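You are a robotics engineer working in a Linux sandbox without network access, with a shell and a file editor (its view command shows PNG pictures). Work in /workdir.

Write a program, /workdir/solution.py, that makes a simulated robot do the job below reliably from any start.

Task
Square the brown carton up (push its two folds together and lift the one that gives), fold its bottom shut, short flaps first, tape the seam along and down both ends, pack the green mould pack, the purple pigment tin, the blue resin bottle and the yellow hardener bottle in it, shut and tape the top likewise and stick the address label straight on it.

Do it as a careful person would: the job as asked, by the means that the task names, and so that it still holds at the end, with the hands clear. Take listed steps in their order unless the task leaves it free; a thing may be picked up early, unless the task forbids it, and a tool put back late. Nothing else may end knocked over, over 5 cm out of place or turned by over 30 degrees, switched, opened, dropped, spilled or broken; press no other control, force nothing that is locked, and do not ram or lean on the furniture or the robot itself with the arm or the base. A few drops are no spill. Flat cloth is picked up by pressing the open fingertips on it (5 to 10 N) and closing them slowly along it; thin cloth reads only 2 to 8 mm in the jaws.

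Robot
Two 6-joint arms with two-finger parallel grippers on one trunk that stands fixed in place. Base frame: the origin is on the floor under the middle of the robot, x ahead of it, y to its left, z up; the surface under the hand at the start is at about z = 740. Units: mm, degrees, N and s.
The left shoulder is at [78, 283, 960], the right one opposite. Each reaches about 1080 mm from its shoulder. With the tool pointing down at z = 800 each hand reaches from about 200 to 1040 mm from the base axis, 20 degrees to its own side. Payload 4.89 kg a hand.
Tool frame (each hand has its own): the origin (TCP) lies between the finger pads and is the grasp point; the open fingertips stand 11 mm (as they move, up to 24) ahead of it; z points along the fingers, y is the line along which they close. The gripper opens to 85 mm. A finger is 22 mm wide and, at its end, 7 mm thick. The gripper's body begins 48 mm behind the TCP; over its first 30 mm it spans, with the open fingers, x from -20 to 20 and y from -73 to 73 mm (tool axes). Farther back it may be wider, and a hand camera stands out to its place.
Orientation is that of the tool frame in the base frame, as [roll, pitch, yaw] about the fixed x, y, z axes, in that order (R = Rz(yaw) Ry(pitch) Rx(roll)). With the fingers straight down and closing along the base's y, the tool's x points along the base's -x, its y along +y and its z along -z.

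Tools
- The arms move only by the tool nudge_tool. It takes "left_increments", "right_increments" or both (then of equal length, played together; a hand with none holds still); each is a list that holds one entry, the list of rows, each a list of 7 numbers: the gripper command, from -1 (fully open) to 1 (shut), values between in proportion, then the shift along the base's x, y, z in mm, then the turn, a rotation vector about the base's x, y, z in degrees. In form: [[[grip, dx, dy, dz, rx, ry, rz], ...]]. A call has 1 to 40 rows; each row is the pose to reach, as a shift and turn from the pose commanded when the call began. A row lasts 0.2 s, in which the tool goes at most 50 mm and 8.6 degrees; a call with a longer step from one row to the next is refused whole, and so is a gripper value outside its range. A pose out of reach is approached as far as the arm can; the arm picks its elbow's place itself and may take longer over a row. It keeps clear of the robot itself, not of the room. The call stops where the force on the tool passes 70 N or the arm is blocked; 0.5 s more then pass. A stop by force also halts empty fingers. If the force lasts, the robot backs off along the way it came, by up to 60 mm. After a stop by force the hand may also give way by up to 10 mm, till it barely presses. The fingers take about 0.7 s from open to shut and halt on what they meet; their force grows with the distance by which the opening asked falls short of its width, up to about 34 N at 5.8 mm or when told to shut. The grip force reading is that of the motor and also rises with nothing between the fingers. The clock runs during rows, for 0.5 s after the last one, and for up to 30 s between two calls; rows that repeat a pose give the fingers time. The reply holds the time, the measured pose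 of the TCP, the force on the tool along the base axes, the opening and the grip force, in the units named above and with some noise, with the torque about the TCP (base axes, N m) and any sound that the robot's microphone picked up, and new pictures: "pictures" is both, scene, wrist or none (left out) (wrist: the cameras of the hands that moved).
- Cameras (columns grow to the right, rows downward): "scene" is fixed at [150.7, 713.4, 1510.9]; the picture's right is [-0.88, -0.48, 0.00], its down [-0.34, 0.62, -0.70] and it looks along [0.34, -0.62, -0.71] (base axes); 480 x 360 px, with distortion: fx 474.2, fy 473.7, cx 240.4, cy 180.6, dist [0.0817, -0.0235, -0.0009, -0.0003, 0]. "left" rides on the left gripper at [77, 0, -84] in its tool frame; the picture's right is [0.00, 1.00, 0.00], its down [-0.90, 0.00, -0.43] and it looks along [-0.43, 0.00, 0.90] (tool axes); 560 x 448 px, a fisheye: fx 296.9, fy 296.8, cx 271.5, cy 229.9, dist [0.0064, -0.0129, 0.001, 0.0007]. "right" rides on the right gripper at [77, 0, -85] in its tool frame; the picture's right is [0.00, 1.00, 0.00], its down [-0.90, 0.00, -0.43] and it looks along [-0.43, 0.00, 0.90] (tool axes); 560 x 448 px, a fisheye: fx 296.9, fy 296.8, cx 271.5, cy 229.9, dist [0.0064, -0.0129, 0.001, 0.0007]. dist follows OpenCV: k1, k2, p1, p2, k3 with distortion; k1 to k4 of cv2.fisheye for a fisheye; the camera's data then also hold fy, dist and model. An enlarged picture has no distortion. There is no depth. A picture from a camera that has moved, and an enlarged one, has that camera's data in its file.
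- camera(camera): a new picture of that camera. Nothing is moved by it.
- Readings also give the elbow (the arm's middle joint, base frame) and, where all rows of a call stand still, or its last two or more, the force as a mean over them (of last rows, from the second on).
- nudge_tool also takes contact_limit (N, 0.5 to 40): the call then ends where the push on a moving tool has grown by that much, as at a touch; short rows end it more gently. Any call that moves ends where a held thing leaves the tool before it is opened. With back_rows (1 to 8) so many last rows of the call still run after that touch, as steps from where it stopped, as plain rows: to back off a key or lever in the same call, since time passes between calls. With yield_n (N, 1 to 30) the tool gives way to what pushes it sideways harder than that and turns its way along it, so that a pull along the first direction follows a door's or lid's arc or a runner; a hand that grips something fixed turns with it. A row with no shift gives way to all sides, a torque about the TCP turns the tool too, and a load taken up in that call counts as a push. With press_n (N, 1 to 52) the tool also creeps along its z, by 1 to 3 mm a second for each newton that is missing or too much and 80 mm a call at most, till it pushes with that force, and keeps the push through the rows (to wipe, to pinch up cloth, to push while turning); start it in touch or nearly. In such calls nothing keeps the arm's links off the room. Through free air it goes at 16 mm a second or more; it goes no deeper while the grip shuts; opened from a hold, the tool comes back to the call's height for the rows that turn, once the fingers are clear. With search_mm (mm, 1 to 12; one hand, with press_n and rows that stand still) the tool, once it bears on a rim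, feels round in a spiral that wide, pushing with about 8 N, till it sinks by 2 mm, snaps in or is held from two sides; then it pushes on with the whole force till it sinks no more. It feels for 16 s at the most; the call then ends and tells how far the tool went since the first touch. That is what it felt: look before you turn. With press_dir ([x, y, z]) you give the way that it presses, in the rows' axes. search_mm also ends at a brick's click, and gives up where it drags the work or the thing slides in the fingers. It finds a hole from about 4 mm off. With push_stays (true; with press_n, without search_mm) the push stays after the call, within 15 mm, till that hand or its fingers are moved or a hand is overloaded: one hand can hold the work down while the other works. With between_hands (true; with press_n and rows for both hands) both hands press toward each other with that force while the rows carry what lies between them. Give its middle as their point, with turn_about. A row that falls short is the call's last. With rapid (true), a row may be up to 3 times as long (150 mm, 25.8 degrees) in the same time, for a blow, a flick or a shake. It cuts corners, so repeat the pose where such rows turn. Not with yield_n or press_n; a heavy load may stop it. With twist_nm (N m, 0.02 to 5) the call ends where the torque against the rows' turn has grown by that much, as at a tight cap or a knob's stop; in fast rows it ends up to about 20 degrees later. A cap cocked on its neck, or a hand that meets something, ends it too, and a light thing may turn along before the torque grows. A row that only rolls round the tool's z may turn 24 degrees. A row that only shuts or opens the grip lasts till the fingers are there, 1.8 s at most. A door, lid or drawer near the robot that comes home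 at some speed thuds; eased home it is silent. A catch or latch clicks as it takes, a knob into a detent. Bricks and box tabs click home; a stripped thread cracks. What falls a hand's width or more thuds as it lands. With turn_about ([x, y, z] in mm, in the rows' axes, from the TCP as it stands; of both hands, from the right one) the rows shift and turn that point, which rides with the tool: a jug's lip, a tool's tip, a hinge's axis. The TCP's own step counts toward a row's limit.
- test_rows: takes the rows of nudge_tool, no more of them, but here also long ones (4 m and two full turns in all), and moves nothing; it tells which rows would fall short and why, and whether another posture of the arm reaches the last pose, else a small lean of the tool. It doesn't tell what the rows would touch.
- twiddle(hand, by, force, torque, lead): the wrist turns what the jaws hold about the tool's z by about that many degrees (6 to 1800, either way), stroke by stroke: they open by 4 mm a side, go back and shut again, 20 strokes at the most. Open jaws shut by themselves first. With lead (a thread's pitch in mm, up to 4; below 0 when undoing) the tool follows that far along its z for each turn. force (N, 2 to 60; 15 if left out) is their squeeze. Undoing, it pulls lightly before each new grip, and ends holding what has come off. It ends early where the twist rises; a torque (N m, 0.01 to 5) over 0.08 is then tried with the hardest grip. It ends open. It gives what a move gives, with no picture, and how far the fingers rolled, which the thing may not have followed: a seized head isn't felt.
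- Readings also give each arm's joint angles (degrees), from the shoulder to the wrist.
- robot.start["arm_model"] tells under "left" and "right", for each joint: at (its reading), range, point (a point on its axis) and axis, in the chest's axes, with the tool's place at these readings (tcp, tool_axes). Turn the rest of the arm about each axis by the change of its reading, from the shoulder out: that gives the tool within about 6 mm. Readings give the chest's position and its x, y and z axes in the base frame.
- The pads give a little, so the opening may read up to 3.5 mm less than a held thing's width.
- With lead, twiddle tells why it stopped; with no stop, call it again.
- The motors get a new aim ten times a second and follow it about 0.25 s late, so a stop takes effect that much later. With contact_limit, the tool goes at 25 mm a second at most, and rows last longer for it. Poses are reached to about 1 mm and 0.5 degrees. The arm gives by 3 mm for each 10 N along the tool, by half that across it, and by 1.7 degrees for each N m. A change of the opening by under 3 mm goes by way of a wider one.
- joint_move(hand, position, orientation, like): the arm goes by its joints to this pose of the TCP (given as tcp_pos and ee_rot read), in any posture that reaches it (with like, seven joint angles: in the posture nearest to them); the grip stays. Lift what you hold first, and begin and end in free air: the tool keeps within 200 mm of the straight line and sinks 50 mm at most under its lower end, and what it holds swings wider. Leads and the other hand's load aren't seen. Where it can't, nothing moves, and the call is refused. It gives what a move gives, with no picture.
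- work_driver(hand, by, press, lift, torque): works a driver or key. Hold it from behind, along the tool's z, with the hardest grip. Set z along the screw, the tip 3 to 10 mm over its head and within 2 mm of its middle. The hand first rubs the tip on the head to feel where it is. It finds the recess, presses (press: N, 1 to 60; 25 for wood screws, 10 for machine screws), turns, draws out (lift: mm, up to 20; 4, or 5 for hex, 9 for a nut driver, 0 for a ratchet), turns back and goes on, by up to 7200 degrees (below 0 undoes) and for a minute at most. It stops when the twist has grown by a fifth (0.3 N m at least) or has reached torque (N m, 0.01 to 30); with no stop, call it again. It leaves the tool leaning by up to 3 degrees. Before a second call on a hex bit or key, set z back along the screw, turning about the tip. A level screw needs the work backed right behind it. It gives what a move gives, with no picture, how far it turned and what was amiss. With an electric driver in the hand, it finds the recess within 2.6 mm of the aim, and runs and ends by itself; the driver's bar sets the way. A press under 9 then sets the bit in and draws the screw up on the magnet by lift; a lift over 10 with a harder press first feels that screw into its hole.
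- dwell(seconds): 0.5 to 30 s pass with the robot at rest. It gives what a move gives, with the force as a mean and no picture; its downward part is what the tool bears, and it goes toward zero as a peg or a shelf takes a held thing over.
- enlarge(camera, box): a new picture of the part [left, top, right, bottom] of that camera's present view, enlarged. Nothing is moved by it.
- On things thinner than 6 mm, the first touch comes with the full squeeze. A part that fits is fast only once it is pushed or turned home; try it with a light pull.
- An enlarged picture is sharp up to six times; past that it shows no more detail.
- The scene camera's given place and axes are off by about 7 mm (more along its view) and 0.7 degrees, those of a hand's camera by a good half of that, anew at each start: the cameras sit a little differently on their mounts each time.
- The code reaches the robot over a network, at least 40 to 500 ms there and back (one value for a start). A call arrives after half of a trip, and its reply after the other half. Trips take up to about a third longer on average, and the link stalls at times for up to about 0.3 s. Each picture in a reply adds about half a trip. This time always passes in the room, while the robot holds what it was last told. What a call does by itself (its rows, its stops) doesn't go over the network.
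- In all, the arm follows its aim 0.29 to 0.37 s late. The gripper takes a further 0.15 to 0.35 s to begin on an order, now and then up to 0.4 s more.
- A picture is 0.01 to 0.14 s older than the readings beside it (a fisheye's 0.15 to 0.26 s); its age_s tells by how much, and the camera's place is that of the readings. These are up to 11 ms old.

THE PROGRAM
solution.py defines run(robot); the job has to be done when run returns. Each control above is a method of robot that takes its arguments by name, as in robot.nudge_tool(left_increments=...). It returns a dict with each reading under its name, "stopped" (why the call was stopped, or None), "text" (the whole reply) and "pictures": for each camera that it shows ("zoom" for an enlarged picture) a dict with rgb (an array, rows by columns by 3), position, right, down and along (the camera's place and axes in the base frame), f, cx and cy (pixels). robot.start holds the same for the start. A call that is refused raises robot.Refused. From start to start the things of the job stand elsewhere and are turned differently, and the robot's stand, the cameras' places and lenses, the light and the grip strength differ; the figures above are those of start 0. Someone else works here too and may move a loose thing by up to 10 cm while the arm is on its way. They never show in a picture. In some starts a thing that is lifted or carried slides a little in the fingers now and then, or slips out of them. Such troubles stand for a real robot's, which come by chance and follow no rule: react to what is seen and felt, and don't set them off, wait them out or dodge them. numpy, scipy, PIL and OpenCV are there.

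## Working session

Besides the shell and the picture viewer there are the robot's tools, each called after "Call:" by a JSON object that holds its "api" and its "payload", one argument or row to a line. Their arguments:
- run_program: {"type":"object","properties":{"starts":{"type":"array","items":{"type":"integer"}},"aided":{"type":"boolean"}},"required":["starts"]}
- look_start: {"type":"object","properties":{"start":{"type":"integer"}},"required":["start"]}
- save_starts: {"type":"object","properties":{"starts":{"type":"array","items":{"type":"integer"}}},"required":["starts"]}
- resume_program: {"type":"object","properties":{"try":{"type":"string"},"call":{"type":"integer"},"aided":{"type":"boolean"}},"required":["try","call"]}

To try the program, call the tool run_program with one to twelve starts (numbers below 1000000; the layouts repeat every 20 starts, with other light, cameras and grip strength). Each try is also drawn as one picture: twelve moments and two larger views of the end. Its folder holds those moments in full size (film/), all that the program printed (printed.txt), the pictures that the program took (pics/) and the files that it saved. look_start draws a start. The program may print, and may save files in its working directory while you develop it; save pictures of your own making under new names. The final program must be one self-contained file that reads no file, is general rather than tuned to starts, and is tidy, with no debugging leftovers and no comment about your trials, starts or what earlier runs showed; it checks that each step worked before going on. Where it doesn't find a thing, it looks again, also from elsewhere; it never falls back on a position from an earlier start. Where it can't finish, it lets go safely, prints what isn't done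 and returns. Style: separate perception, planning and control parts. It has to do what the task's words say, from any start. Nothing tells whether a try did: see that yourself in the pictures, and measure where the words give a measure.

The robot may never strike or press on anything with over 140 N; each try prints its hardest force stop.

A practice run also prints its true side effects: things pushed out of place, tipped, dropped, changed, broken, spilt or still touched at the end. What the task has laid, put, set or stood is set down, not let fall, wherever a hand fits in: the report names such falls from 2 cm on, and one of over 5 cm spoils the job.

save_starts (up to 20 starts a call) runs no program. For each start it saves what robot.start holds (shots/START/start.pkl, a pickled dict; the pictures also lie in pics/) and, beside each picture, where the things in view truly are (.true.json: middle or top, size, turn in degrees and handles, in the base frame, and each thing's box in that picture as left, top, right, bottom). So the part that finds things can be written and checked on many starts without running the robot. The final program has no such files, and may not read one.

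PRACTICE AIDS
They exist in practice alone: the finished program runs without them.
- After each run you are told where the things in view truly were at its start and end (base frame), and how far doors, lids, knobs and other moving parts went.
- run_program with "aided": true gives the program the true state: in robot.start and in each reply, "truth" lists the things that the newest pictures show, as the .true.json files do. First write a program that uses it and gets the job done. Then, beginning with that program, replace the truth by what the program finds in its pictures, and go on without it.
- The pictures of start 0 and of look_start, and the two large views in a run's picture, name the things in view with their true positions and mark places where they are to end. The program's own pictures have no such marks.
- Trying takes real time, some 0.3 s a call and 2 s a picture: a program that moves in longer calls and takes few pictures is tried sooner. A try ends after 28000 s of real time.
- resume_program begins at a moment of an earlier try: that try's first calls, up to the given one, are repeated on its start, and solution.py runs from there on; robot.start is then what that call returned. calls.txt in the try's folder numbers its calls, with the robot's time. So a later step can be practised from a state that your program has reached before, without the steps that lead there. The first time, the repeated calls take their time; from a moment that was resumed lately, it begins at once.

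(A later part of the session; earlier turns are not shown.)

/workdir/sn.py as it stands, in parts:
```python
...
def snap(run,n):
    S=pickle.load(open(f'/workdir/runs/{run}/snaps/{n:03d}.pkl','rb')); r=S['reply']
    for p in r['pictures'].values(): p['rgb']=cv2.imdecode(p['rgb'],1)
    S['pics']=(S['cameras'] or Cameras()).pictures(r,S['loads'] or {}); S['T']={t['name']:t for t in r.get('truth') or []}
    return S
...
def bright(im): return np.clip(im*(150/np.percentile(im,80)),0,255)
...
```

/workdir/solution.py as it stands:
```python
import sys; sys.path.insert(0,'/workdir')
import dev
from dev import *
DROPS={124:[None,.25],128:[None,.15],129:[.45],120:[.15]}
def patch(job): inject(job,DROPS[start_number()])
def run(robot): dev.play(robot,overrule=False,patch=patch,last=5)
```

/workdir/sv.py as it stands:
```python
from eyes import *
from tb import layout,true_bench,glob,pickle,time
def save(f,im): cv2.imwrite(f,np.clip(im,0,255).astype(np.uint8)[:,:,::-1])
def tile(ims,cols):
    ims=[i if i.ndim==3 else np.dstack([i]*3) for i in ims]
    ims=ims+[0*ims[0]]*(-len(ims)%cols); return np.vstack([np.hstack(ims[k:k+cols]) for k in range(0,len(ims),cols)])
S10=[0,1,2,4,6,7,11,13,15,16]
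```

Call:
{"api": "run_program", "payload": {
  "starts": [124,128,129,120],
  "aided": true
}}

```text
start 124: the program ran to its end; ended at 519 s after 192 calls; force stops 0; side effects: none; picture: runs/063_start124/film.png
truly, at the start (base frame, mm): green mould pack middle [390.0, -250.0, 761.0], turned -125.0 degrees; brown carton inside top [398.0, 32.0, 808.0], turned -106.0 degrees; purple pigment tin middle [282.0, -272.0, 756.0], turned 17.0 degrees; blue resin bottle middle [349.0, -330.0, 780.0], turned 19.0 degrees; yellow hardener bottle middle [552.0, -232.0, 775.0], turned -113.0 degrees; address label middle [615.0, -259.0, 815.0], turned -101.0 degrees; carton leaflet middle [726.0, 37.0, 873.0], turned -93.0 degrees; red cottage roof middle [532.0, -388.0, 771.0], turned -90.0 degrees; red tape gun middle [445.0, 231.0, 769.0], turned -4.0 degrees; upper cottage storey middle [435.0, -358.0, 767.0], turned -110.0 degrees; brown carton left top flap middle [526.0, 28.0, 748.0], turned to 0.0 degrees (shut 90.0, open 0.0); garden leaflet middle [726.0, -588.0, 873.0], turned -90.0 degrees; brown carton left wall middle [449.0, 49.0, 748.0], turned to 2.0 degrees (shut 90.0, open 0.0); brown carton front top flap middle [522.0, -2.0, 742.0], turned to 0.0 degrees (shut 90.0, open 0.0); lower cottage storey middle [357.0, -403.0, 763.0], turned -75.0 degrees; label feeder middle [693.0, -275.0, 808.0], turned -101.0 degrees
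truly, at the end (base frame, mm): brown carton middle [568.0, 90.0, 856.0], turned 175.0 degrees; green mould pack middle [491.0, -289.0, 761.0], turned -124.0 degrees; brown carton inside top [563.0, 23.0, 901.0], turned 175.0 degrees; purple pigment tin middle [282.0, -272.0, 756.0], turned 17.0 degrees; blue resin bottle middle [349.0, -330.0, 780.0], turned 19.0 degrees; yellow hardener bottle middle [569.0, -173.0, 775.0], turned 157.0 degrees; address label middle [615.0, -259.0, 815.0], turned -101.0 degrees; brown carton front bottom flap middle [566.0, 56.0, 907.0], turned to 90.4 degrees (shut 90.0, open 0.0); red tape gun middle [504.0, 233.0, 789.0], turned 35.0 degrees; brown carton right bottom flap middle [496.0, 27.0, 902.0], turned to 92.3 degrees (shut 90.0, open 0.0); brown carton left bottom flap middle [623.0, 20.0, 901.0], turned to 93.9 degrees (shut 90.0, open 0.0); brown carton back bottom flap middle [554.0, -10.0, 907.0], turned to 90.4 degrees (shut 90.0, open 0.0); brown carton right wall middle [463.0, 31.0, 856.0], turned to 87.0 degrees (shut 90.0, open 0.0); brown carton left wall middle [656.0, 15.0, 856.0], turned to 87.0 degrees (shut 90.0, open 0.0); brown carton front top flap middle [568.0, 89.0, 773.0], turned to 0.3 degrees (shut 90.0, open 0.0); upper cottage storey middle [435.0, -358.0, 767.0], turned -110.0 degrees
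truly, parts that move: brown carton left top flap turns from 90 (shut) to 0 (open) degrees: 0 at the start, 0 to 2.9 on the way, 1.3 at the end; brown carton left wall turns from 90 (shut) to 0 (open) degrees: 2 at the start, 2 to 134.8 on the way, 87 at the end; brown carton front top flap turns from 90 (shut) to 0 (open) degrees: 0 at the start, 0 to 0.8 on the way, 0.3 at the end; brown carton right top flap turns from 90 (shut) to 0 (open) degrees: -0 at the start, -0 to -0 on the way, 0 at the end; brown carton right wall turns from 90 (shut) to 0 (open) degrees: 2 at the start, 2 to 134.8 on the way, 87 at the end; brown carton back top flap turns from 90 (shut) to 0 (open) degrees: 0 at the start, -0.2 to 0.9 on the way, 0.9 at the end; brown carton back wall turns from 90 (shut) to 0 (open) degrees: 178 at the start, 45.2 to 178 on the way, 93 at the end; brown carton right bottom flap turns from 90 (shut) to 0 (open) degrees: -0 at the start, -0 to 153.2 on the way, 92.3 at the end
FAILED tape its bottom Failed('a hand met nothing where it should')
clock 508.3 calls 187

start 128: the program ran to its end; ended at 699 s after 249 calls; force stops 0; side effects: parcel tape gun on the floor; picture: runs/063_start128/film.png
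truly, at the start (base frame, mm): brown carton middle [442.0, 194.0, 742.0], turned -93.0 degrees; green mould pack middle [293.0, -125.0, 761.0], turned -169.0 degrees; brown carton inside top [397.0, 196.0, 808.0], turned -93.0 degrees; purple pigment tin middle [514.0, -128.0, 756.0], turned 120.0 degrees; blue resin bottle middle [622.0, 98.0, 780.0], turned -92.0 degrees; yellow hardener bottle middle [593.0, 40.0, 775.0], turned -61.0 degrees; address label middle [602.0, -93.0, 815.0], turned -90.0 degrees; red tape gun middle [459.0, 393.0, 769.0], turned 3.0 degrees; carton leaflet middle [811.0, 231.0, 873.0], turned -92.0 degrees; upper cottage storey middle [485.0, -208.0, 767.0], turned -110.0 degrees; label feeder middle [682.0, -93.0, 808.0], turned -90.0 degrees; red cottage roof middle [582.0, -238.0, 771.0], turned -90.0 degrees; brown carton left top flap middle [523.0, 220.0, 748.0], turned to 0.0 degrees (shut 90.0, open 0.0); lower cottage storey middle [407.0, -253.0, 763.0], turned -75.0 degrees; brown carton front top flap middle [525.0, 190.0, 742.0], turned to 0.0 degrees (shut 90.0, open 0.0); brown carton left wall middle [443.0, 224.0, 748.0], turned to 2.0 degrees (shut 90.0, open 0.0)
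truly, at the end (base frame, mm): brown carton middle [496.0, 223.0, 856.0], turned -176.0 degrees; green mould pack middle [293.0, -125.0, 761.0], turned -169.0 degrees; brown carton inside top [501.0, 156.0, 901.0], turned -176.0 degrees; purple pigment tin middle [432.0, -146.0, 756.0], turned -150.0 degrees; blue resin bottle middle [659.0, 198.0, 780.0], turned 179.0 degrees; yellow hardener bottle middle [374.0, -139.0, 775.0], turned -61.0 degrees; address label middle [602.0, -93.0, 815.0], turned -90.0 degrees; brown carton front bottom flap middle [499.0, 190.0, 907.0], turned to 90.3 degrees (shut 90.0, open 0.0); brown carton left bottom flap middle [561.0, 162.0, 903.0], turned to 90.0 degrees (shut 90.0, open 0.0); brown carton right bottom flap middle [434.0, 150.0, 899.0], turned to 96.9 degrees (shut 90.0, open 0.0); brown carton back bottom flap middle [497.0, 122.0, 907.0], turned to 90.2 degrees (shut 90.0, open 0.0); brown carton right wall middle [401.0, 149.0, 856.0], turned to 87.1 degrees (shut 90.0, open 0.0); brown carton left wall middle [595.0, 163.0, 856.0], turned to 87.1 degrees (shut 90.0, open 0.0); garden base middle [482.0, -438.0, 753.0], turned -90.0 degrees; brown carton front top flap middle [496.0, 222.0, 773.0], turned to 0.5 degrees (shut 90.0, open 0.0); brown carton back wall middle [500.0, 89.0, 856.0], turned to 92.9 degrees (shut 90.0, open 0.0)
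truly, parts that move: brown carton left top flap turns from 90 (shut) to 0 (open) degrees: 0 at the start, 0 to 0 on the way, -0 at the end; brown carton front top flap turns from 90 (shut) to 0 (open) degrees: 0 at the start, 0 to 1 on the way, 0.5 at the end; brown carton left wall turns from 90 (shut) to 0 (open) degrees: 2 at the start, 2 to 134.7 on the way, 87.1 at the end; brown carton left bottom flap turns from 90 (shut) to 0 (open) degrees: 0 at the start, 0 to 149.4 on the way, 90 at the end; brown carton front bottom flap turns from 90 (shut) to 0 (open) degrees: 0 at the start, -0.1 to 90.4 on the way, 90.3 at the end; light switch rocker turns from -7 (shut) to 7 (open) degrees: 7 at the start, 7 to 7 on the way, 7 at the end; brown carton back top flap turns from 90 (shut) to 0 (open) degrees: 0 at the start, 0 to 1.3 on the way, 1.2 at the end; brown carton back wall turns from 90 (shut) to 0 (open) degrees: 178 at the start, 45.3 to 178 on the way, 92.9 at the end
FAILED tape its bottom Failed('no picture shows where the tape gun fell')
clock 669.6 calls 247

start 129: the program ran to its end; ended at 738 s after 262 calls; force stops 0; side effects: none; picture: runs/063_start129/film.png
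truly, at the start (base frame, mm): brown carton middle [401.0, 133.0, 742.0], turned -125.0 degrees; green mould pack middle [342.0, -155.0, 761.0], turned 23.0 degrees; brown carton inside top [364.0, 159.0, 808.0], turned -125.0 degrees; purple pigment tin middle [227.0, -192.0, 756.0], turned -87.0 degrees; blue resin bottle middle [565.0, 61.0, 780.0], turned 60.0 degrees; yellow hardener bottle middle [471.0, -91.0, 775.0], turned -114.0 degrees; address label middle [561.0, -178.0, 815.0], turned -77.0 degrees; label feeder middle [639.0, -160.0, 808.0], turned -77.0 degrees; carton leaflet middle [744.0, 185.0, 873.0], turned -81.0 degrees; red cottage roof middle [532.0, -288.0, 771.0], turned -90.0 degrees; red tape gun middle [411.0, 333.0, 769.0], turned 0.0 degrees; brown carton left top flap middle [483.0, 112.0, 748.0], turned to 0.0 degrees (shut 90.0, open 0.0); brown carton left wall middle [418.0, 158.0, 748.0], turned to 2.0 degrees (shut 90.0, open 0.0); garden leaflet middle [726.0, -488.0, 873.0], turned -90.0 degrees; brown carton front top flap middle [470.0, 86.0, 742.0], turned to 0.0 degrees (shut 90.0, open 0.0); upper cottage storey middle [435.0, -258.0, 767.0], turned -110.0 degrees
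truly, at the end (base frame, mm): brown carton middle [480.0, 197.0, 856.0], turned 180.0 degrees; green mould pack middle [342.0, -155.0, 761.0], turned 23.0 degrees; brown carton inside top [480.0, 130.0, 901.0], turned 180.0 degrees; purple pigment tin middle [227.0, -192.0, 756.0], turned -87.0 degrees; blue resin bottle middle [645.0, -236.0, 780.0], turned -30.0 degrees; yellow hardener bottle middle [211.0, -132.0, 775.0], turned -114.0 degrees; address label middle [561.0, -178.0, 815.0], turned -77.0 degrees; brown carton front bottom flap middle [480.0, 172.0, 929.0], turned to 49.1 degrees (shut 90.0, open 0.0); brown carton left bottom flap middle [540.0, 132.0, 902.0], turned to 92.0 degrees (shut 90.0, open 0.0); brown carton back bottom flap middle [473.0, 89.0, 929.0], turned to 49.5 degrees (shut 90.0, open 0.0); brown carton right bottom flap middle [413.0, 129.0, 901.0], turned to 94.2 degrees (shut 90.0, open 0.0); brown carton left wall middle [574.0, 130.0, 856.0], turned to 87.0 degrees (shut 90.0, open 0.0); brown carton right wall middle [380.0, 131.0, 856.0], turned to 87.0 degrees (shut 90.0, open 0.0); red cottage roof middle [532.0, -288.0, 771.0], turned -90.0 degrees; brown carton front top flap middle [480.0, 196.0, 773.0], turned to 1.4 degrees (shut 90.0, open 0.0); brown carton back wall middle [473.0, 64.0, 856.0], turned to 93.0 degrees (shut 90.0, open 0.0)
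truly, parts that move: brown carton left top flap turns from 90 (shut) to 0 (open) degrees: 0 at the start, 0 to 0.1 on the way, 0.1 at the end; brown carton left wall turns from 90 (shut) to 0 (open) degrees: 2 at the start, 2 to 134.7 on the way, 87 at the end; brown carton front top flap turns from 90 (shut) to 0 (open) degrees: 0 at the start, 0 to 1.4 on the way, 1.4 at the end; brown carton left bottom flap turns from 90 (shut) to 0 (open) degrees: 0 at the start, 0 to 152.8 on the way, 92 at the end; brown carton front bottom flap turns from 90 (shut) to 0 (open) degrees: 0 at the start, -2.2 to 84.8 on the way, 49.1 at the end; light switch rocker turns from -7 (shut) to 7 (open) degrees: 7 at the start, 7 to 7 on the way, 7 at the end; brown carton back top flap turns from 90 (shut) to 0 (open) degrees: 0 at the start, -0.7 to 1.3 on the way, -0.7 at the end; brown carton right top flap turns from 90 (shut) to 0 (open) degrees: -0 at the start, -0 to -0 on the way, 0 at the end
FAILED tape its bottom Failed('the fallen tape gun cannot be laid ready')
clock 720.1 calls 260

start 120: the program ran to its end; ended at 439 s after 164 calls; force stops 0; side effects: none; picture: runs/063_start120/film.png
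truly, at the start (base frame, mm): brown carton middle [426.0, 125.0, 742.0], turned -96.0 degrees; green mould pack middle [290.0, -169.0, 761.0], turned -87.0 degrees; brown carton inside top [381.0, 129.0, 808.0], turned -96.0 degrees; purple pigment tin middle [265.0, -101.0, 756.0], turned 173.0 degrees; blue resin bottle middle [419.0, -162.0, 780.0], turned -58.0 degrees; yellow hardener bottle middle [590.0, -5.0, 775.0], turned -137.0 degrees; address label middle [568.0, -120.0, 815.0], turned -90.0 degrees; carton leaflet middle [737.0, 196.0, 873.0], turned -88.0 degrees; label feeder middle [648.0, -119.0, 808.0], turned -90.0 degrees; red tape gun middle [464.0, 329.0, 769.0], turned -2.0 degrees; red cottage roof middle [532.0, -288.0, 771.0], turned -90.0 degrees; brown carton left top flap middle [508.0, 147.0, 748.0], turned to 0.0 degrees (shut 90.0, open 0.0); upper cottage storey middle [435.0, -258.0, 767.0], turned -110.0 degrees; brown carton front top flap middle [509.0, 117.0, 742.0], turned to 0.0 degrees (shut 90.0, open 0.0); brown carton left wall middle [429.0, 155.0, 748.0], turned to 2.0 degrees (shut 90.0, open 0.0); brown carton back top flap middle [497.0, -12.0, 750.0], turned to 0.0 degrees (shut 90.0, open 0.0)
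truly, at the end (base frame, mm): brown carton middle [366.0, 15.0, 856.0], turned -133.0 degrees; green mould pack middle [290.0, -169.0, 761.0], turned -87.0 degrees; brown carton inside top [415.0, -31.0, 901.0], turned -133.0 degrees; purple pigment tin middle [523.0, -180.0, 756.0], turned 174.0 degrees; blue resin bottle middle [619.0, -222.0, 780.0], turned -148.0 degrees; yellow hardener bottle middle [368.0, -206.0, 775.0], turned -137.0 degrees; address label middle [568.0, -120.0, 815.0], turned -90.0 degrees; brown carton left bottom flap middle [455.0, 15.0, 904.0], turned to 89.3 degrees (shut 90.0, open 0.0); brown carton left wall middle [479.0, 38.0, 856.0], turned to 87.0 degrees (shut 90.0, open 0.0); brown carton front bottom flap middle [385.0, -3.0, 928.0], turned to 49.9 degrees (shut 90.0, open 0.0); red tape gun middle [513.0, 169.0, 769.0], turned -66.0 degrees; brown carton back bottom flap middle [441.0, -64.0, 929.0], turned to 48.1 degrees (shut 90.0, open 0.0); carton leaflet middle [740.0, 196.0, 873.0], turned -88.0 degrees; brown carton left top flap middle [479.0, 38.0, 777.0], turned to 0.0 degrees (shut 90.0, open 0.0); brown carton back wall middle [459.0, -81.0, 856.0], turned to 93.0 degrees (shut 90.0, open 0.0); brown carton right bottom flap middle [370.0, -81.0, 898.0], turned to 98.8 degrees (shut 90.0, open 0.0)
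truly, parts that move: brown carton left top flap turns from 90 (shut) to 0 (open) degrees: 0 at the start, 0 to 0 on the way, 0 at the end; brown carton front top flap turns from 90 (shut) to 0 (open) degrees: 0 at the start, -0.5 to 1.7 on the way, 0.5 at the end; brown carton left wall turns from 90 (shut) to 0 (open) degrees: 2 at the start, 2 to 135 on the way, 87 at the end; brown carton back top flap turns from 90 (shut) to 0 (open) degrees: 0 at the start, 0 to 1.9 on the way, 1.1 at the end; brown carton left bottom flap turns from 90 (shut) to 0 (open) degrees: 0 at the start, 0 to 147 on the way, 89.3 at the end; brown carton front bottom flap turns from 90 (shut) to 0 (open) degrees: 0 at the start, -1.4 to 85.7 on the way, 49.9 at the end; light switch rocker turns from -7 (shut) to 7 (open) degrees: 7 at the start, 7 to 7 on the way, 7 at the end; brown carton back wall turns from 90 (shut) to 0 (open) degrees: 178 at the start, 45 to 178 on the way, 93 at the end
FAILED tape its bottom Failed('a hand met nothing where it should')
clock 429.1 calls 159
```

```bash
cd /workdir; cp good_055.py solution.py; for s in 124 120; do echo == $s; awk '/  INJECTED DROP at [0-9]/{f=1} f' runs/063_start$s/log.txt | grep -v "tours\|truth\|^  File\|^    [a-z]" | cut -c1-230 | head -32; done
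```

```text
== 124
   INJECTED DROP at 0.25 [ 255.6   60.3 1140.8]
164 t430 tape.recover_gun.grip:767 r[ 256   62 1141]e[-0.   1.3  0.1] F[-0.1  0.1  0.1] o61.0   
165 t432 tape.recover_gun.take_stock.rise:220 l[ 564  110 1099]e[ 1.1  0.5 -1.3] F[-0.3  0.2  0.1] o43.9 r[ 256   62 1141]e[-0.   1.3  0.1] F[0.  0.  0.3] o61.0   
   ** moved red tape gun [688.0, 45.0, 1051.0] -> [422.0, 127.0, 789.0] yaw -175.0 -162.0 tilt 90
   place_carton [529.7  34.7 856. ] yaw -2.9 score 0.39 upper [90. 90. 90. 90.]
   place_carton [529.7  35.7 856. ] yaw -3.1 score 0.41 upper [90. 90. 90. 90.]
   STOCK gun [422.  117.  794.4] handle [507.1 154.8 772.3] yaw -160 tilt 71 true [[422.0, 127.0, 789.0], [[511.0, 155.0, 772.0]], -162.0, 90] carton [529.7  35.7 856. ] green[ 490. -288.  761.] purple[ 281. -271.  756.] blue[ 349
178 t476 go_to.go_to.travel.<genexpr>:127 l[565 181 901]e[ 0.   0.2 -1.1] F[ 0.  -0.6  0.3] o64.3   
179 t477 approach.in_place.snap.settle:197 l[565 181 901]e[ 0.1  0.4 -1. ] F[0.  0.1 0.2] o64.3   
   find gun got-true [ -0. -10.] -12.5 | known-true [ -0. -10.] -12.5 | got-known [0. 0.] 0.0 0.0s
   approached gun margin 14
180 t479 tape.recover_gun.fetch_gun.grasp:748 l[566 182 813]e[0.2 0.7 0.4] F[-0.7  0.1 -0.2] o64.3   
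181 t480 grasp.in_place.snap.settle:197 l[566 182 813]e[0.2 0.7 0.5] F[ 0.  -0.2 -0.2] o64.3   
   find gun got-true [ -0. -10.] -12.5 | known-true [ -0. -10.] -12.5 | got-known [0. 0.] 0.0 0.0s
182 t483 tape.recover_gun.fetch_gun.grasp:748 l[543 169 770]e[-0.5  0.3  0.4] F[ 0.2  1.  -0.4] o64.3   
183 t485 recover_gun.fetch_gun.grasp.grip:438 l[543 169 770]e[-0.3  0.2  0.7] F[-0.7  0.   0.1] o34.0   
184 t493 tape.recover_gun.fetch_gun:777 l[ 490  197 1190]e[-0.2  0.4  1.2] F[-0.3 -0.1 -4.1] o34.0   
185 t498 go_to.go_to.travel.<genexpr>:127 l[ 568  274 1152]e[0.3 1.1 0.7] F[ 0.4  0.1 -3.8] o34.0   
186 t503 tape.recover_gun.fetch_gun:777 l[ 563  271 1060]e[ 0.1 -0.   0.6] F[-0.1  0.1 -4.2] o34.0   
187 t508 tape.recover_gun.fetch_gun.touch:756 l[563 271 990]e[-0.1 -0.2  0.5] F[ 0.3 -0.3 -4.4] o34.0   
FAILED tape its bottom Failed('a hand met nothing where it should') Traceback (most recent call last):
    ~~~~~~~~~~~~~~~^^^^^^
    ~~~~~~~~~~^^^^^^^^^^^^^^^^^^^^^^^^^^^^^^^^^^^^^^^^^^^^^^^^^^^^^^^^^^^^^^^^^^^^^^^^^^^^^^^^^^^^^^
    ~~~~~~~~~~~~~~~^^^^^^^^^^^^^^^^^^^^^^^^^^^^^^^^
    ~~~~~~~~~~~^^^^^^^^^^^^^^^^^^^^^^^^^^^^^^^^^^^^^^^^^^^^^^^^^^^^^^^^^^^^^^^^^^^^^^^^^^^^^^^^^^^^^^^^^^^^^^^^^^^^^^^^^^^^^^^^^^^^^^^^^^^^^^^^^^^^
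           ~~~^^^^^^^^^^^^^^^^^^^^^^^^^^^^^^^^^^^^^^^^^^^^^^^^^^^^^^^^^^^^^^^^^^^^^^^^^^^^^^^^^^^^^^^^^^^^^^^^^^^^^^^^^^^^^^^^^^^^^^^^^^^
               ~~~~~~~~~~~^^^^^^^^^^^^^^^^^^^^^^^^^^^^^^^^^^^^^^^^^^^^^^^^^^^^^^^^^^^^^^^^^^^^^^^^^^^^^^^^^^^^^^^^^^^^^^
                                                                                                ^^^^^^^^^^^^^^^^^^^^^^
work.Lost: injected

During handling of the above exception, another exception occurred:

== 120
   INJECTED DROP at 0.15 [427.2 248.2 980.1]
134 t337 tape.recover_gun.grip:767 r[424 249 977]e[-3.4  1.  -3.2] F[-0.1  0.1 -0. ] o59.6   
135 t342 tape.recover_gun.take_stock.rise:220 l[ 520  261 1250]e[0.3 0.6 0. ] F[-0.1  0.2  0.1] o84.9 r[ 425  248 1078]e[ -1.8  -0.2 -22.3] F[-0.3 -0.4  0.2] o59.6   UNREACH 6, -236.9, 1319.5] right hand out of reach, approached a
   ** moved red tape gun [450.0, 291.0, 944.0] -> [351.0, 265.0, 769.0] yaw -2.0 -30.0 tilt 0
   place_carton [417.9  66.  856. ] yaw 0.5 score 0.51 upper [87. 47. 99. 47.]
   place_carton [418.4  66.5 856. ] yaw 0.6 score 0.49 upper [87. 47. 99. 47.]
   STOCK gun [352.3 264.9 777. ] handle [261.4 294.7 777. ] yaw -29 tilt 0 true [[351.0, 265.0, 769.0], [[261.0, 297.0, 769.0]], -30.0, 0] carton [418.4  66.5 856. ] green[ 290. -169.  761.] purple[ 524. -180.  756.] blue[ 618. -2
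148 t390 go_to.go_to.travel.<genexpr>:127 l[ 519  261 1249]e[-0.6  1.  -1.2] F[0.5 0.3 0.2] o84.9 r[230 309 927]e[-0.  -3.5 -2.2] F[-0.6 -0.6 -0.3] o49.7   
149 t391 approach.in_place.snap.settle:197 r[230 309 927]e[-0.1 -3.6 -2.1] F[-0.3  0.2  0.1] o49.7   
   find gun got-true [ 1.3 -0.1] 1.0 | known-true [ 1.3 -0.1] 1.0 | got-known [0. 0.] 0.0 0.0s
   approached gun margin 6
150 t393 tape.recover_gun.fetch_gun.grasp:748 r[231 313 841]e[1.3 0.4 1.7] F[-0.4 -1.5 -1. ] o49.7   
151 t394 grasp.in_place.snap.settle:197 r[231 313 841]e[1.3 0.5 1.9] F[ 0.1  0.  -0.1] o49.7   
   find gun got-true [ 1.3 -0.1] 1.0 | known-true [ 1.3 -0.1] 1.0 | got-known [0. 0.] 0.0 0.0s
152 t397 tape.recover_gun.fetch_gun.grasp:748 r[231 315 790]e[1.  2.7 1.1] F[ 0.8 -0.1 -0.7] o49.7   
153 t399 recover_gun.fetch_gun.grasp.grip:438 r[231 315 790]e[1.1 2.5 1.1] F[ 0.  -0.6  0.1] o22.1   
154 t405 tape.recover_gun.fetch_gun:777 r[ 224  295 1127]e[-1.   2.2 -2.1] F[-0.1 -0.3 -3.9] o22.1   
155 t412 go_to.go_to.travel.<genexpr>:127 r[ 422 -620 1099]e[ 1.7  0.5 -0.7] F[ 0.3  0.5 -4.1] o22.1   
156 t414 go_to.go_to.travel.<genexpr>:127 l[ 450  482 1098]e[ 0.1  2.5 -2.2] F[ 0.1 -0.6 -0.1] o84.9   
157 t419 go_to.go_to.travel.<genexpr>:127 r[ 538  193 1151]e[-0.2  0.6 -0.3] F[ 0.5  0.6 -3.4] o22.1   
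158 t424 tape.recover_gun.fetch_gun:777 r[ 536  196 1060]e[ 0.1  1.  -1. ] F[ 0.1 -0.1 -4.1] o22.1   
159 t429 tape.recover_gun.fetch_gun.touch:756 r[536 197 990]e[ 0.1  2.  -0.6] F[ 1.6  0.1 -4.6] o22.1   
FAILED tape its bottom Failed('a hand met nothing where it should') Traceback (most recent call last):
                   ~~~~~~~~~~~~~~^^
    (first, middle, last), grip = self.aim_gun()
                                  ~~~~~~~~~~~~^^
    ~~~~~~~~~~^^^^^^^^
    ~~~~~~~~~~~~~~~^^^^^^^^^^^^^^^^^^^^^^^^^^^^^^^^
    ~~~~~~~~~~~^^^^^^^^^^^^^^^^^^^^^^^^^^^^^^^^^^^^^^^^^^^^^^^^^^^^^^^^^^^^^^^^^^^^^^^^^^^^^^^^^^^^^^^^^^^^^^^^^^^^^^^^^^^^^^^^^^^^^^^^^^^^^^^^^^^^
           ~~~^^^^^^^^^^^^^^^^^^^^^^^^^^^^^^^^^^^^^^^^^^^^^^^^^^^^^^^^^^^^^^^^^^^^^^^^^^^^^^^^^^^^^^^^^^^^^^^^^^^^^^^^^^^^^^^^^^^^^^^^^^^
               ~~~~~~~~~~~^^^^^^^^^^^^^^^^^^^^^^^^^^^^^^^^^^^^^^^^^^^^^^^^^^^^^^^^^^^^^^^^^^^^^^^^^^^^^^^^^^^^^^^^^^^^^^
                                                                                                ^^^^^^^^^^^^^^^^^^^^^^
```

```bash
cd /workdir && for s in 128 129; do echo == $s; awk '/  INJECTED DROP at [0-9]/{f=1} f' runs/063_start$s/log.txt | grep "INJ\|STOCK\|approached\|STOP\|fetch_gun\|drag" | grep -v "tours" | cut -c1-200 | head -40; done
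```

```text
== 128
   INJECTED DROP at 0.15 [ 169.4   71.9 1138.4]
   STOCK gun [ 556.7 -136.1  790.4] handle [ 594.6 -219.2  761.8] yaw 113 tilt 85 true [[618.0, 64.0, 1052.0], [[608.0, 64.0, 1147.0]], -178.0, 90] carton [418.8  58.6 856. ] green[ 293. -125.  761.] 
   approached carton margin 11
185 t474 drag.approach.make_room.carry:603 l[285  61 868]e[-1.6  2.3  1. ] F[ 0.4 -0.8 -0.2] o60.5 r[550  68 869]e[-0.6  0.7  1.8] F[ 0.5  0.  -0.5] o59.6   
186 t476 drag.approach.make_room.carry:604 l[302  60 868]e[-3.8  1.2  1. ] F[-10.6  -1.   -0.2] o61.5 r[534  67 868]e[2.3 0.2 0.7] F[10.7  0.8  0.7] o60.2   
187 t480 drag.approach.make_room.carry:613 l[262  40 872]e[-4.2  1.6 -1.3] F[-12.1  -3.2   1. ] o61.5 r[494  44 874]e[ 2.3 -2.   0.8] F[11.5  3.  -0.2] o60.2   
188 t482 drag.approach.make_room.carry:614 l[262  40 868] F[-0.7 -0.9  0.1] o60.8 r[494  45 870] F[ 2.   0.8 -1. ] o59.5 STOP stopped in row 4 (left hand): the force on the tool changed by as much  
189 t483 drag.approach.make_room.carry:616 l[242  40 868]e[-0.4 -0.1  0.1] F[ 0.   0.  -0.4] o60.2 r[514  45 869]e[-0.4 -0.2 -1.1] F[-0.8 -0.7  0.1] o59.5   
190 t485 drag.approach.make_room.carry:618 l[220  38 978]e[-2.7  0.2  1.1] F[-0.7  0.3 -0.8] o60.2 r[533  45 979]e[-1.9 -3.   1.4] F[ 0.  -0.2  0.3] o59.5   
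   approached gun margin 8
195 t506 tape.recover_gun.drag:781 l[ 542 -105  892]e[ 0.7 -1.1  0.7] F[ 0.2 -0.5 -0.5] o16.4   
196 t509 tape.recover_gun.drag:781 l[ 541 -103  868]e[-0.3  0.6  1.2] F[0.1 0.1 0. ] o16.4   
197 t510 tape.recover_gun.drag.shift:456 l[ 538 -103  978]e[-3.5  0.9  1.4] F[-0.5  0.2  0.1] o16.4   
198 t517 drag.locate.take_stock.rise:220 l[ 542 -103 1100]e[0.2 0.4 0.4] F[ 0.   0.1 -0.7] o16.4 r[ 479 -331 1100]e[-0.7 -0.7  0. ] F[-0.2 -0.1  0.3] o85.1   
   STOCK gun [ 540.8 -151.7  766.4] handle [ 583.4 -235.8  749.8] yaw 117 tilt 91 true [[618.0, 64.0, 1052.0], [[608.0, 64.0, 1147.0]], -178.0, 90] carton [376.1  36.7 856. ] green[ 293. -125.  761.] 
   approached carton margin 9
213 t577 drag.approach.make_room.carry:603 l[366 138 866]e[-2.5 -1.1 -1.6] F[ 0.1 -0.1 -0.1] o60.2 r[384 -65 869]e[0.1 0.3 1. ] F[-0.4  0.5 -0.3] o60.5   
214 t579 drag.approach.make_room.carry:604 l[370 121 867]e[ 0.3  2.3 -0.6] F[-2.4 14.6  0.5] o60.6 r[384 -50 870]e[ 1.1 -3.8  1.5] F[  2.1 -14.4  -0. ] o61.0   
215 t582 drag.approach.make_room.carry:613 l[490 241 872]e[ 0.1  2.1 -1.9] F[-0.4 14.3 -0.2] o60.6 r[504  70 872]e[ 1.2 -4.2 -1.5] F[  0.1 -14.8  -0.9] o60.6   
216 t583 drag.approach.make_room.carry:614 l[490 242 869] F[-0.3  2.   0.2] o59.8 r[504  70 869] F[ 0.4 -1.8 -0.2] o60.6 STOP stopped in row 3 (right hand): the force on the tool changed by as muc  
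217 t584 drag.approach.make_room.carry:616 l[488 260 868]e[-0.5 -1.2 -1.1] F[ 0.2 -0.2 -0.4] o59.8 r[504  51 869]e[-0.8  0.8 -0. ] F[0.3 0.4 0.3] o60.6   
218 t586 drag.approach.make_room.carry:618 l[487 281 979]e[ 0.5 -1.7  0.7] F[ 0.  -0.3  0.5] o59.8 r[505  30 975]e[-1.1 -1.1 -3.1] F[ 0.2  0.2 -0.3] o60.6   
    del s.loads['right']; s.grip('right',50); log('   INJECTED DROP at',part,s.aim['right'].p); raise Lost('injected')
    self.drag("gun", lambda obstacles: plan_gun_drag(bench, obstacles), 18)
  File "/workdir/work.py", line 449, in drag
    m=ap(s,thing,*a,**k); log('   approached',thing,'margin %.0f'%m.margin); return m
== 129
   INJECTED DROP at 0.45 [ 597.6  -66.8 1114.6]
   STOCK gun [607.2  -1.8 763.3] handle [556.  -82.  753.6] yaw 68 tilt 168 true [[398.0, 299.0, 945.0], [[311.0, 280.0, 979.0]], 1.0, 21] carton [484.1 126.5 856. ] green[ 342. -154.  761.] purple[ 2
   approached gun margin 8
125 t356 tape.recover_gun.drag:781 r[629  28 834]e[ 1.  -0.9  0.1] F[ 0.6  0.1 -0.6] o16.8   
126 t358 tape.recover_gun.drag:781 r[630  28 824] F[ 0.  -0.2  0. ] o16.8 STOP stopped in row 6 (right hand): the force on the tool changed by as muc  
127 t360 recover_gun.drag.press.shift:78 r[630  29 822]e[0.3 0.8 1.9] F[1.2 1.4 3.5] o17.2   
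128 t362 recover_gun.drag.press.shift:78 r[630  28 822]e[0.  0.1 4.6] F[ 0.4 -0.8  9.7] o16.0   
129 t363 recover_gun.drag.press.shift:78 r[630  29 822]e[0.4 0.5 7.1] F[ 0.3 -1.4 14. ] o16.3   
130 t365 recover_gun.drag.press.shift:78 r[630  29 822]e[0.4 0.3 8.2] F[ 0.2 -1.3 16.2] o16.3   
131 t367 tape.recover_gun.drag:781 r[628   2 822]e[0.2 2.6 8.3] F[-1.1  4.7 17.6] o13.8   
132 t369 tape.recover_gun.drag.shift:456 r[627  -2 924]e[-0.7 -1.   0.6] F[ 0.1  0.9 -0.2] o15.9   
133 t376 drag.locate.take_stock.rise:220 l[ 523  318 1108]e[ 0.8  0.4 -0.7] F[ 0.4  0.3 -0.2] o85.3 r[ 626   -1 1100]e[-2.3  0.2 -0.4] F[0.4 0.  0.1] o15.9   
   STOCK gun [603.3 -30.9 761.3] handle [ 551.9 -111.3  753.7] yaw 68 tilt 169 true [[600.0, -30.0, 767.0], [[549.0, -110.0, 761.0]], 68.0, 176] carton [483.7 126.5 856. ] green[ 342. -154.  761.] pur
   approached gun margin 12
148 t424 tape.recover_gun.drag:781 l[622   1 831]e[-1.7  1.3 -0.2] F[-0.4  0.6  0. ] o15.6   
149 t425 tape.recover_gun.drag:781 l[625   1 824] F[-0.5  0.1 -0.6] o16.3 STOP stopped in row 4 (left hand): the force on the tool changed by as much  
150 t427 recover_gun.drag.press.shift:78 l[625   1 823]e[0.4 0.  2.1] F[1.6 1.1 4.1] o16.3   
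151 t428 recover_gun.drag.press.shift:78 l[625   1 822]e[ 0.5 -0.2  4.1] F[0.4 2.3 8.4] o16.3   
152 t430 recover_gun.drag.press.shift:78 l[625   1 822]e[ 0.6 -0.1  7. ] F[ 0.4  3.5 14.7] o16.3   
153 t431 recover_gun.drag.press.shift:78 l[625   1 822]e[ 0.8 -0.2  7.9] F[ 0.1  3.6 17. ] o16.3   
154 t433 tape.recover_gun.drag:781 l[625   0 822]e[1.2 0.4 8. ] F[ 0.3  5.1 17.2] o16.3   
155 t434 tape.recover_gun.drag.shift:456 l[624  -1 923]e[-0.7 -1.1 -0.7] F[ 0.  -0.4  0. ] o16.3   
156 t442 drag.locate.take_stock.rise:220 l[ 625    1 1099]e[ 0.5  0.8 -1.2] F[-0.6 -0.6 -0.2] o16.3 r[ 521 -318 1108]e[-0.4 -0.5 -0.7] F[0.  0.6 0.1] o15.9   
   STOCK gun [601.4 -32.1 761.3] handle [ 549.9 -112.5  754. ] yaw 68 tilt 169 true [[598.0, -33.0, 767.0], [[547.0, -113.0, 761.0]], 68.0, 176] carton [484.1 126.7 856. ] green[ 343. -154.  761.] pur
   approached gun margin 10
171 t487 tape.recover_gun.drag:781 l[622  -2 831]e[-0.1 -0.4  0. ] F[ 0.2 -0.1  0.6] o15.4   
172 t488 tape.recover_gun.drag:781 l[623  -2 824] F[ 0.4 -0.2 -0.3] o15.9 STOP stopped in row 5 (left hand): the force on the tool changed by as much  
173 t490 recover_gun.drag.press.shift:78 l[624  -1 823]e[0.9 0.5 2. ] F[1.3 1.2 4. ] o15.9   
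174 t491 recover_gun.drag.press.shift:78 l[623  -2 822]e[0.6 0.  4.2] F[0.9 2.4 9.4] o15.9   
175 t493 recover_gun.drag.press.shift:78 l[623  -2 822]e[0.7 0.  6.7] F[ 0.7  3.3 14.9] o15.9   
176 t494 recover_gun.drag.press.shift:78 l[623  -2 822]e[0.4 0.1 7.7] F[ 1.4  3.1 16.9] o15.9   
177 t496 tape.recover_gun.drag:781 l[623  -2 822]e[ 0.7 -0.2  7.7] F[ 1.4  3.1 16.7] o15.9   
178 t497 tape.recover_gun.drag.shift:456 l[620  -1 925]e[-2.1  0.7  0.4] F[0.6 0.1 0.2] o15.9   
179 t505 drag.locate.take_stock.rise:220 l[ 621   -2 1101]e[-1.5 -0.3  0.7] F[-0.2  0.   0. ] o15.9 r[ 522 -316 1109]e[ 0.2  1.2 -0.1] F[ 0.4  0.3 -0.2] o15.9   
   STOCK gun [597.4 -36.1 761.3] handle [ 547.4 -117.2  752.4] yaw 69 tilt 168 true [[596.0, -35.0, 767.0], [[544.0, -115.0, 761.0]], 68.0, 176] carton [483.7 126.5 856. ] green[ 342. -155.  761.] pur
   approached gun margin 5
194 t550 tape.recover_gun.drag:781 l[618  -4 832]e[-0.1  1.5  0.2] F[ 0.7 -0.5  0.4] o15.5   
195 t551 tape.recover_gun.drag:781 l[618  -4 824] F[ 0.3 -0.8  0.5] o15.9 STOP stopped in row 5 (left hand): the force on the tool changed by as much  
196 t553 recover_gun.drag.press.shift:78 l[620  -4 823]e[1.1 0.3 2.1] F[1.4 1.2 4.4] o15.9   
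197 t554 recover_gun.drag.press.shift:78 l[619  -4 822]e[0.9 0.3 4.2] F[0.5 1.8 8.5] o15.9   
```

```bash
cd /workdir && grep -h -B1 "fetch_gun.touch" runs/06[0-2]_start*/log.txt | cut -c1-150; for s in 124 120; do tail -8 runs/063_start$s/log.txt | cut -c1-200; ls runs/063_start$s/snaps | tail -1; done; python3 - <<'EOF'
from sn import *
ims=[]
for run,n,h in (('063_start124',188,'left'),('063_start120',160,'right')):
    S=snap(run,n); print(S['T'].get('red tape gun'),S['reply'][h+'_grasp_force'],S['reply'][h+'_ee_rot'],S['reply'][h+'_ft_torque'])
    ims+=[bright(p.rgb).astype(np.uint8) for p in S['pics']]
save('v/a.png',tile(ims,2))
EOF
```

```text
142 t380 tape.recover_gun.fetch_gun:776 l[ 657  424 1059]e[ 0.3  0.7 -0.7] F[ 0.1  0.2 -4.1] o22.2   
143 t383 tape.recover_gun.fetch_gun.touch:756 l[ 657  424 1032] F[ 0.4  0.2 -2.3] o22.2 STOP stopped in row 12 (left hand): the force on the tool chan
--
115 t320 tape.recover_gun.fetch_gun:776 l[ 625  286 1060]e[-0.5  0.7 -0.2] F[ 0.1  0.1 -4.2] o21.9   
116 t323 tape.recover_gun.fetch_gun.touch:756 l[ 625  286 1027] F[-0.4  0.5 -4.2] o21.9 STOP stopped in row 13 (left hand): the force on the tool chan
--
47 t422 recover_gun.fetch_gun:777 l[ 496  325 1060]e[ 0.2  0.4 -0.3] F[ 0.2 -0.2 -4.3] o21.9   
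48 t425 recover_gun.fetch_gun.touch:756 l[ 497  324 1038] F[-0.1  0.  -3.3] o21.9 STOP stopped in row 10 (left hand): the force on the tool changed by
--
360 t934 tape.recover_gun.fetch_gun:777 l[ 473  306 1059]e[-0.6  0.8 -0.6] F[ 0.3  0.1 -4.1] o22.1   
361 t937 tape.recover_gun.fetch_gun.touch:756 l[ 474  305 1040] F[ 0.  -0.6 -2. ] o22.1 STOP stopped in row 9 (left hand): the force on the tool chang

188 t509 snap.settle:197 l[563 271 990]e[-0.1 -0.2  0.6] F[-0.2  0.3 -4.1] o34.0 r[ 522 -317 1108]e[-0.4  0.1 -0.7] F[ 0.1 -0.   0.2] o61.0   
   ** moved red tape gun [422.0, 127.0, 789.0] -> [617.0, 298.0, 865.0] yaw -162.0 27.0 tilt 90
   truth C[568.  90. 856.] y175 t90 babofl=90 frbofl=90 frtofl=0 lebofl=94 lewa=87 ribofl=92 ritofl=0 riwa=87
189 t511 let_go.lower:105 l[562 271 981] F[-0.4  0.2 -4. ] o34.0 STOP stopped in row 5 (left hand): the force on the tool changed by as much  
190 t512 let_go.lower:105 l[562 271 981] F[ 0.2 -0.4 -2.9] o34.0 STOP stopped in row 3 (left hand): the force on the tool changed by as much  
191 t514 let_go.release.grip:89 l[562 271 981]e[0.1 0.  0.2] F[-0.   0.3 -0.5] o64.5   
192 t518 let_go.rise:107 l[ 562  270 1060]e[-0.2 -0.8  0.3] F[ 0.2  0.1 -0.4] o64.5 r[ 522 -317 1108]e[-0.3  0.1 -0.4] F[-0.4 -0.6  0.9] o61.0   
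188.pkl

160 t430 snap.settle:197 l[ 450  482 1098]e[ 0.4  1.7 -1.8] F[ 0.1  0.1 -0.1] o84.9 r[536 197 990]e[ 0.1  2.  -0.4] F[ 0.1  0.  -4.5] o22.1   
   ** moved red tape gun [351.0, 265.0, 769.0] -> [611.0, 141.0, 874.0] yaw -30.0 -47.0 tilt 48
   truth C[366.  15. 856.] y-133 t90 babofl=48 bawa=93 frbofl=50 frtofl=0 lebofl=89 letofl=0 lewa=87
161 t432 let_go.lower:105 r[536 197 985] F[-0.3  0.5 -4.1] o22.1 STOP stopped in row 4 (right hand): the force on the tool changed by as muc  
162 t433 let_go.lower:105 r[536 197 984] F[-0.1 -0.2 -3.5] o22.1 STOP stopped in row 2 (right hand): the force on the tool changed by as muc  
163 t435 let_go.release.grip:89 r[536 197 984]e[0.  0.1 0.3] F[-0.   0.1 -0.6] o52.3   
164 t439 let_go.rise:107 l[ 450  482 1098]e[ 0.1  1.  -1. ] F[-1.2 -0.1  0.3] o84.9 r[ 534  195 1062]e[-1.6 -1.9  2. ] F[0.4 0.1 0.6] o52.3   
160.pkl
{'name': 'red tape gun', 'centre': [617.0, 298.0, 865.0], 'size': [307.0, 125.0, 58.0], 'yaw': 27.0, 'tilt': 90, 'foot_top_z': [699.0, 1030.0], 'handles': [[593.0, 286.0, 956.0]]} 43.9 [-179.6, -28.1, 26.2] [-0.12, 0.23, 0.0]
{'name': 'red tape gun', 'centre': [611.0, 141.0, 874.0], 'size': [307.0, 125.0, 58.0], 'yaw': -47.0, 'tilt': 48, 'foot_top_z': [740.0, 1007.0], 'handles': [[556.0, 175.0, 943.0]]} 37.5 [180.0, -15.0, -47.1] [0.31, 0.35, 0.01]
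```

```bash
cd /workdir; cat o1.txt | grep -v "\[\]$" | sed -E 's/ (ca|pu|gr|bl|ye|la)-?[0-9]+//g; s/( \|)+/ |/g; s/ (MOVED|SLIP)\((gre|pur|blu|yel)[^)]*\)//g; s/ sim [0-9]+ calls [0-9]+//; s/ ![a-z]+-?[0-9]+@[^ ]*//g' | awk '/FAILED/||/^ /{print substr($0,1,400); next} {n=$1; m=""; for(i=1;i<=NF;i++) if($i ~ /FALL|FETCH|DRAG|SHIFT/) m=m" "$i; print n, m}' | tr '\n' '~' | sed -E 's/~([0-9]+ +(FALL[^~]*)?)~/ ; \1~/g' | tr '~' '\n'
```

```text
20  SHIFTNone FALL(flat ; 26  FALL(flat
27  FALL(over DRAG FETCHl22 ; 32 
35  FALL(edge FETCHl36 ; 36 
37  FALL(flat FETCHl22 ; 38  FALL(over FETCHl22
39  FALL(flat FETCHl22 ; 40  FALL(flat
    carton [514.2  56.1 856. ] ['l lim227(j0@2/16) self456 fore106 trunk60 table223 | r lim51(j2@0/16) self490 fore173 trunk60 table268 | mutual33 | ob 37 [ 200. 3000. 1000.] ball [ 796.  -15. 1273.   43.]'] ; 41  FALL(flat
42  FALL(flat ; 43  FALL(edge SHIFT[-20. FETCHl36 SHIFT[
44  ; 45  FALL(edge FETCHl36
46  FALL(over FETCHl22 ; 47  FALL(flat
48 415,55,0 490,55,0 cpu 13 | gu41 FALL(edge 537,231,131) FETCHl36 gu13 MOVED(gun [ 93. -34.]) FAILED tape its bottom: there is no free way for the hands ['tape:790', 'grasp:433', 'approach:97', 'approach:423', 'locate:285', 'stock:78', 'tours:204', 'travel:126', 'plan_trip:144'] ; 49  FALL(flat
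50  FALL(edge FETCHl36
51 565,30,15 565,30,0 cpu 23 | MOVED(car [-42.   4.]) | gu20 FALL(edge 563,-182,80) FETCHr36 gu10 FAILED tape its bottom: there is no free way for the hands ['tape:798', 'recover_gun:777', 'fetch_gun:754', 'go_to:390', 'go_to:134', 'travel:126', 'plan_trip:144'] ; 52  FALL(flat
53  FALL(over FETCHl22 ; 54  FALL(flat FETCHl22
    gun [549.2 244.9 769. ] ['r lim-60(j2@0/13) self493 fore97 trunk60 table64 | ob 28 [  4. 186.  65.] ball [ 454.    6. 1008.   42.]']
55 515,30,0 515,30,0 cpu 23 | gu38 FALL(flat 508,227,-126) MOVED(gun [42. 18.]) SHIFTNone FAILED tape its bottom: there is no room for the hands at the gun ['tape:790', 'grasp:433', 'approach:97', 'approach:418', 'make_room:409', 'require:65']
    carton [561.8  26.  856. ] ['l lim288(j0@0/23) self492 fore119 trunk60 table225 | r lim-1(j2@15/23) self8 fore177 trunk60 table200 | mutual19 | ob 226 [100.  54.   6.] ball [635.   7. 917.   6.]'] ; 56  FALL(over DRAG FETCHl22
57  FALL(edge DRAG FETCHl36 SHIFT[ SHIFT[20. ; 58  FALL(flat DRAG
59  FALL(edge FETCHl36 ; 60  FALL(flat
    yellow hardener bottle [569.1   8.8 740. ] ['r lim246(j0@0/6) self496 fore112 trunk60 table99 | ob -16 [  4. 186.  65.] ball [543. -11. 844.  15.]']
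61 515,55,30 515,55,0 cpu 51 | MOVED(gun [-30. -25.]) gu6 | SHIFTNone | | SHIFTNone FAILED pack the yellow hardener bottle: there is no room for the hands at the yellow hardener bottle ['pack:552', 'stow:520', 'grasp:433', 'approach:97', 'approach:418', 'make_room:409', 'require:65'] ; 62  FALL(edge FETCHl36
63  FALL(edge FETCHl36 ; 64  FALL(over FETCHl22 SHIFT[
65  FALL(edge FETCHl36 ; 66  FALL(flat
67  FALL(over FETCHl22 SHIFT[
    gun [612.7  38.5 767.3] ['r lim-60(j2@0/14) self288 fore-47 trunk14 table-227 | ob -60 [197. 137. 167.] ball [499.  81. 763.  43.]']
68 415,55,0 490,55,0 cpu 21 | gu41 FALL(over 613,39,-41) DRAG gu7 DRAG gu7 DRAG gu7 DRAG gu7 DRAG gu7 DRAG gu7 SHIFTNone FAILED tape its bottom: there is no room for the hands at the gun ['tape:790', 'grasp:433', 'approach:97', 'approach:418', 'make_room:409', 'require:65'] ; 69  FALL(edge FETCHl36 FETCHl22
70  FALL(edge FETCHl36
71 565,30,15 565,30,0 cpu 27 | gu23 FALL(edge 685,-117,-153) FETCHr36 gu7 FAILED tape its bottom: there is no free way for the hands ['tape:798', 'recover_gun:777', 'fetch_gun:754', 'go_to:390', 'go_to:134', 'travel:126', 'plan_trip:144'] ; 72  FALL(flat FETCHl22
73  FALL(over FETCHl22
74 490,105,0 490,80,0 cpu 52 | MOVED(car [ 87. -43.]) | gu20 FALL(over 458,-173,-176) FETCHl22 gu5 FAILED tape its bottom: there is no free way for the hands ['tape:798', 'recover_gun:777', 'fetch_gun:754', 'go_to:390', 'go_to:134', 'travel:126', 'plan_trip:144']
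75  SHIFT[ ; 76  FALL(edge FETCHl36
    carton [463.8  29.1 792.8] ['l lim264(j0@0/23) self476 fore119 trunk60 table161 | r lim9(j2@0/23) self-4 fore116 trunk43 table98 | mutual19 | ob 136 [100.  54.   6.] ball [529.  -9. 854.   6.]']
77 465,30,0 465,30,0 cpu 14 | MOVED(gun [  1. -43.]) gu13 FALL(over 630,249,66) FETCHl22 gu7 gu41 | gu45 FAILED tape its top: there is no room for the hands at the carton ['tape:795', 'lay_strip:719', 'aim_gun:709', 'approach:97', 'approach:418', 'make_room:409', 'require:65'] ; 78  FALL(flat
79  FALL(flat
```

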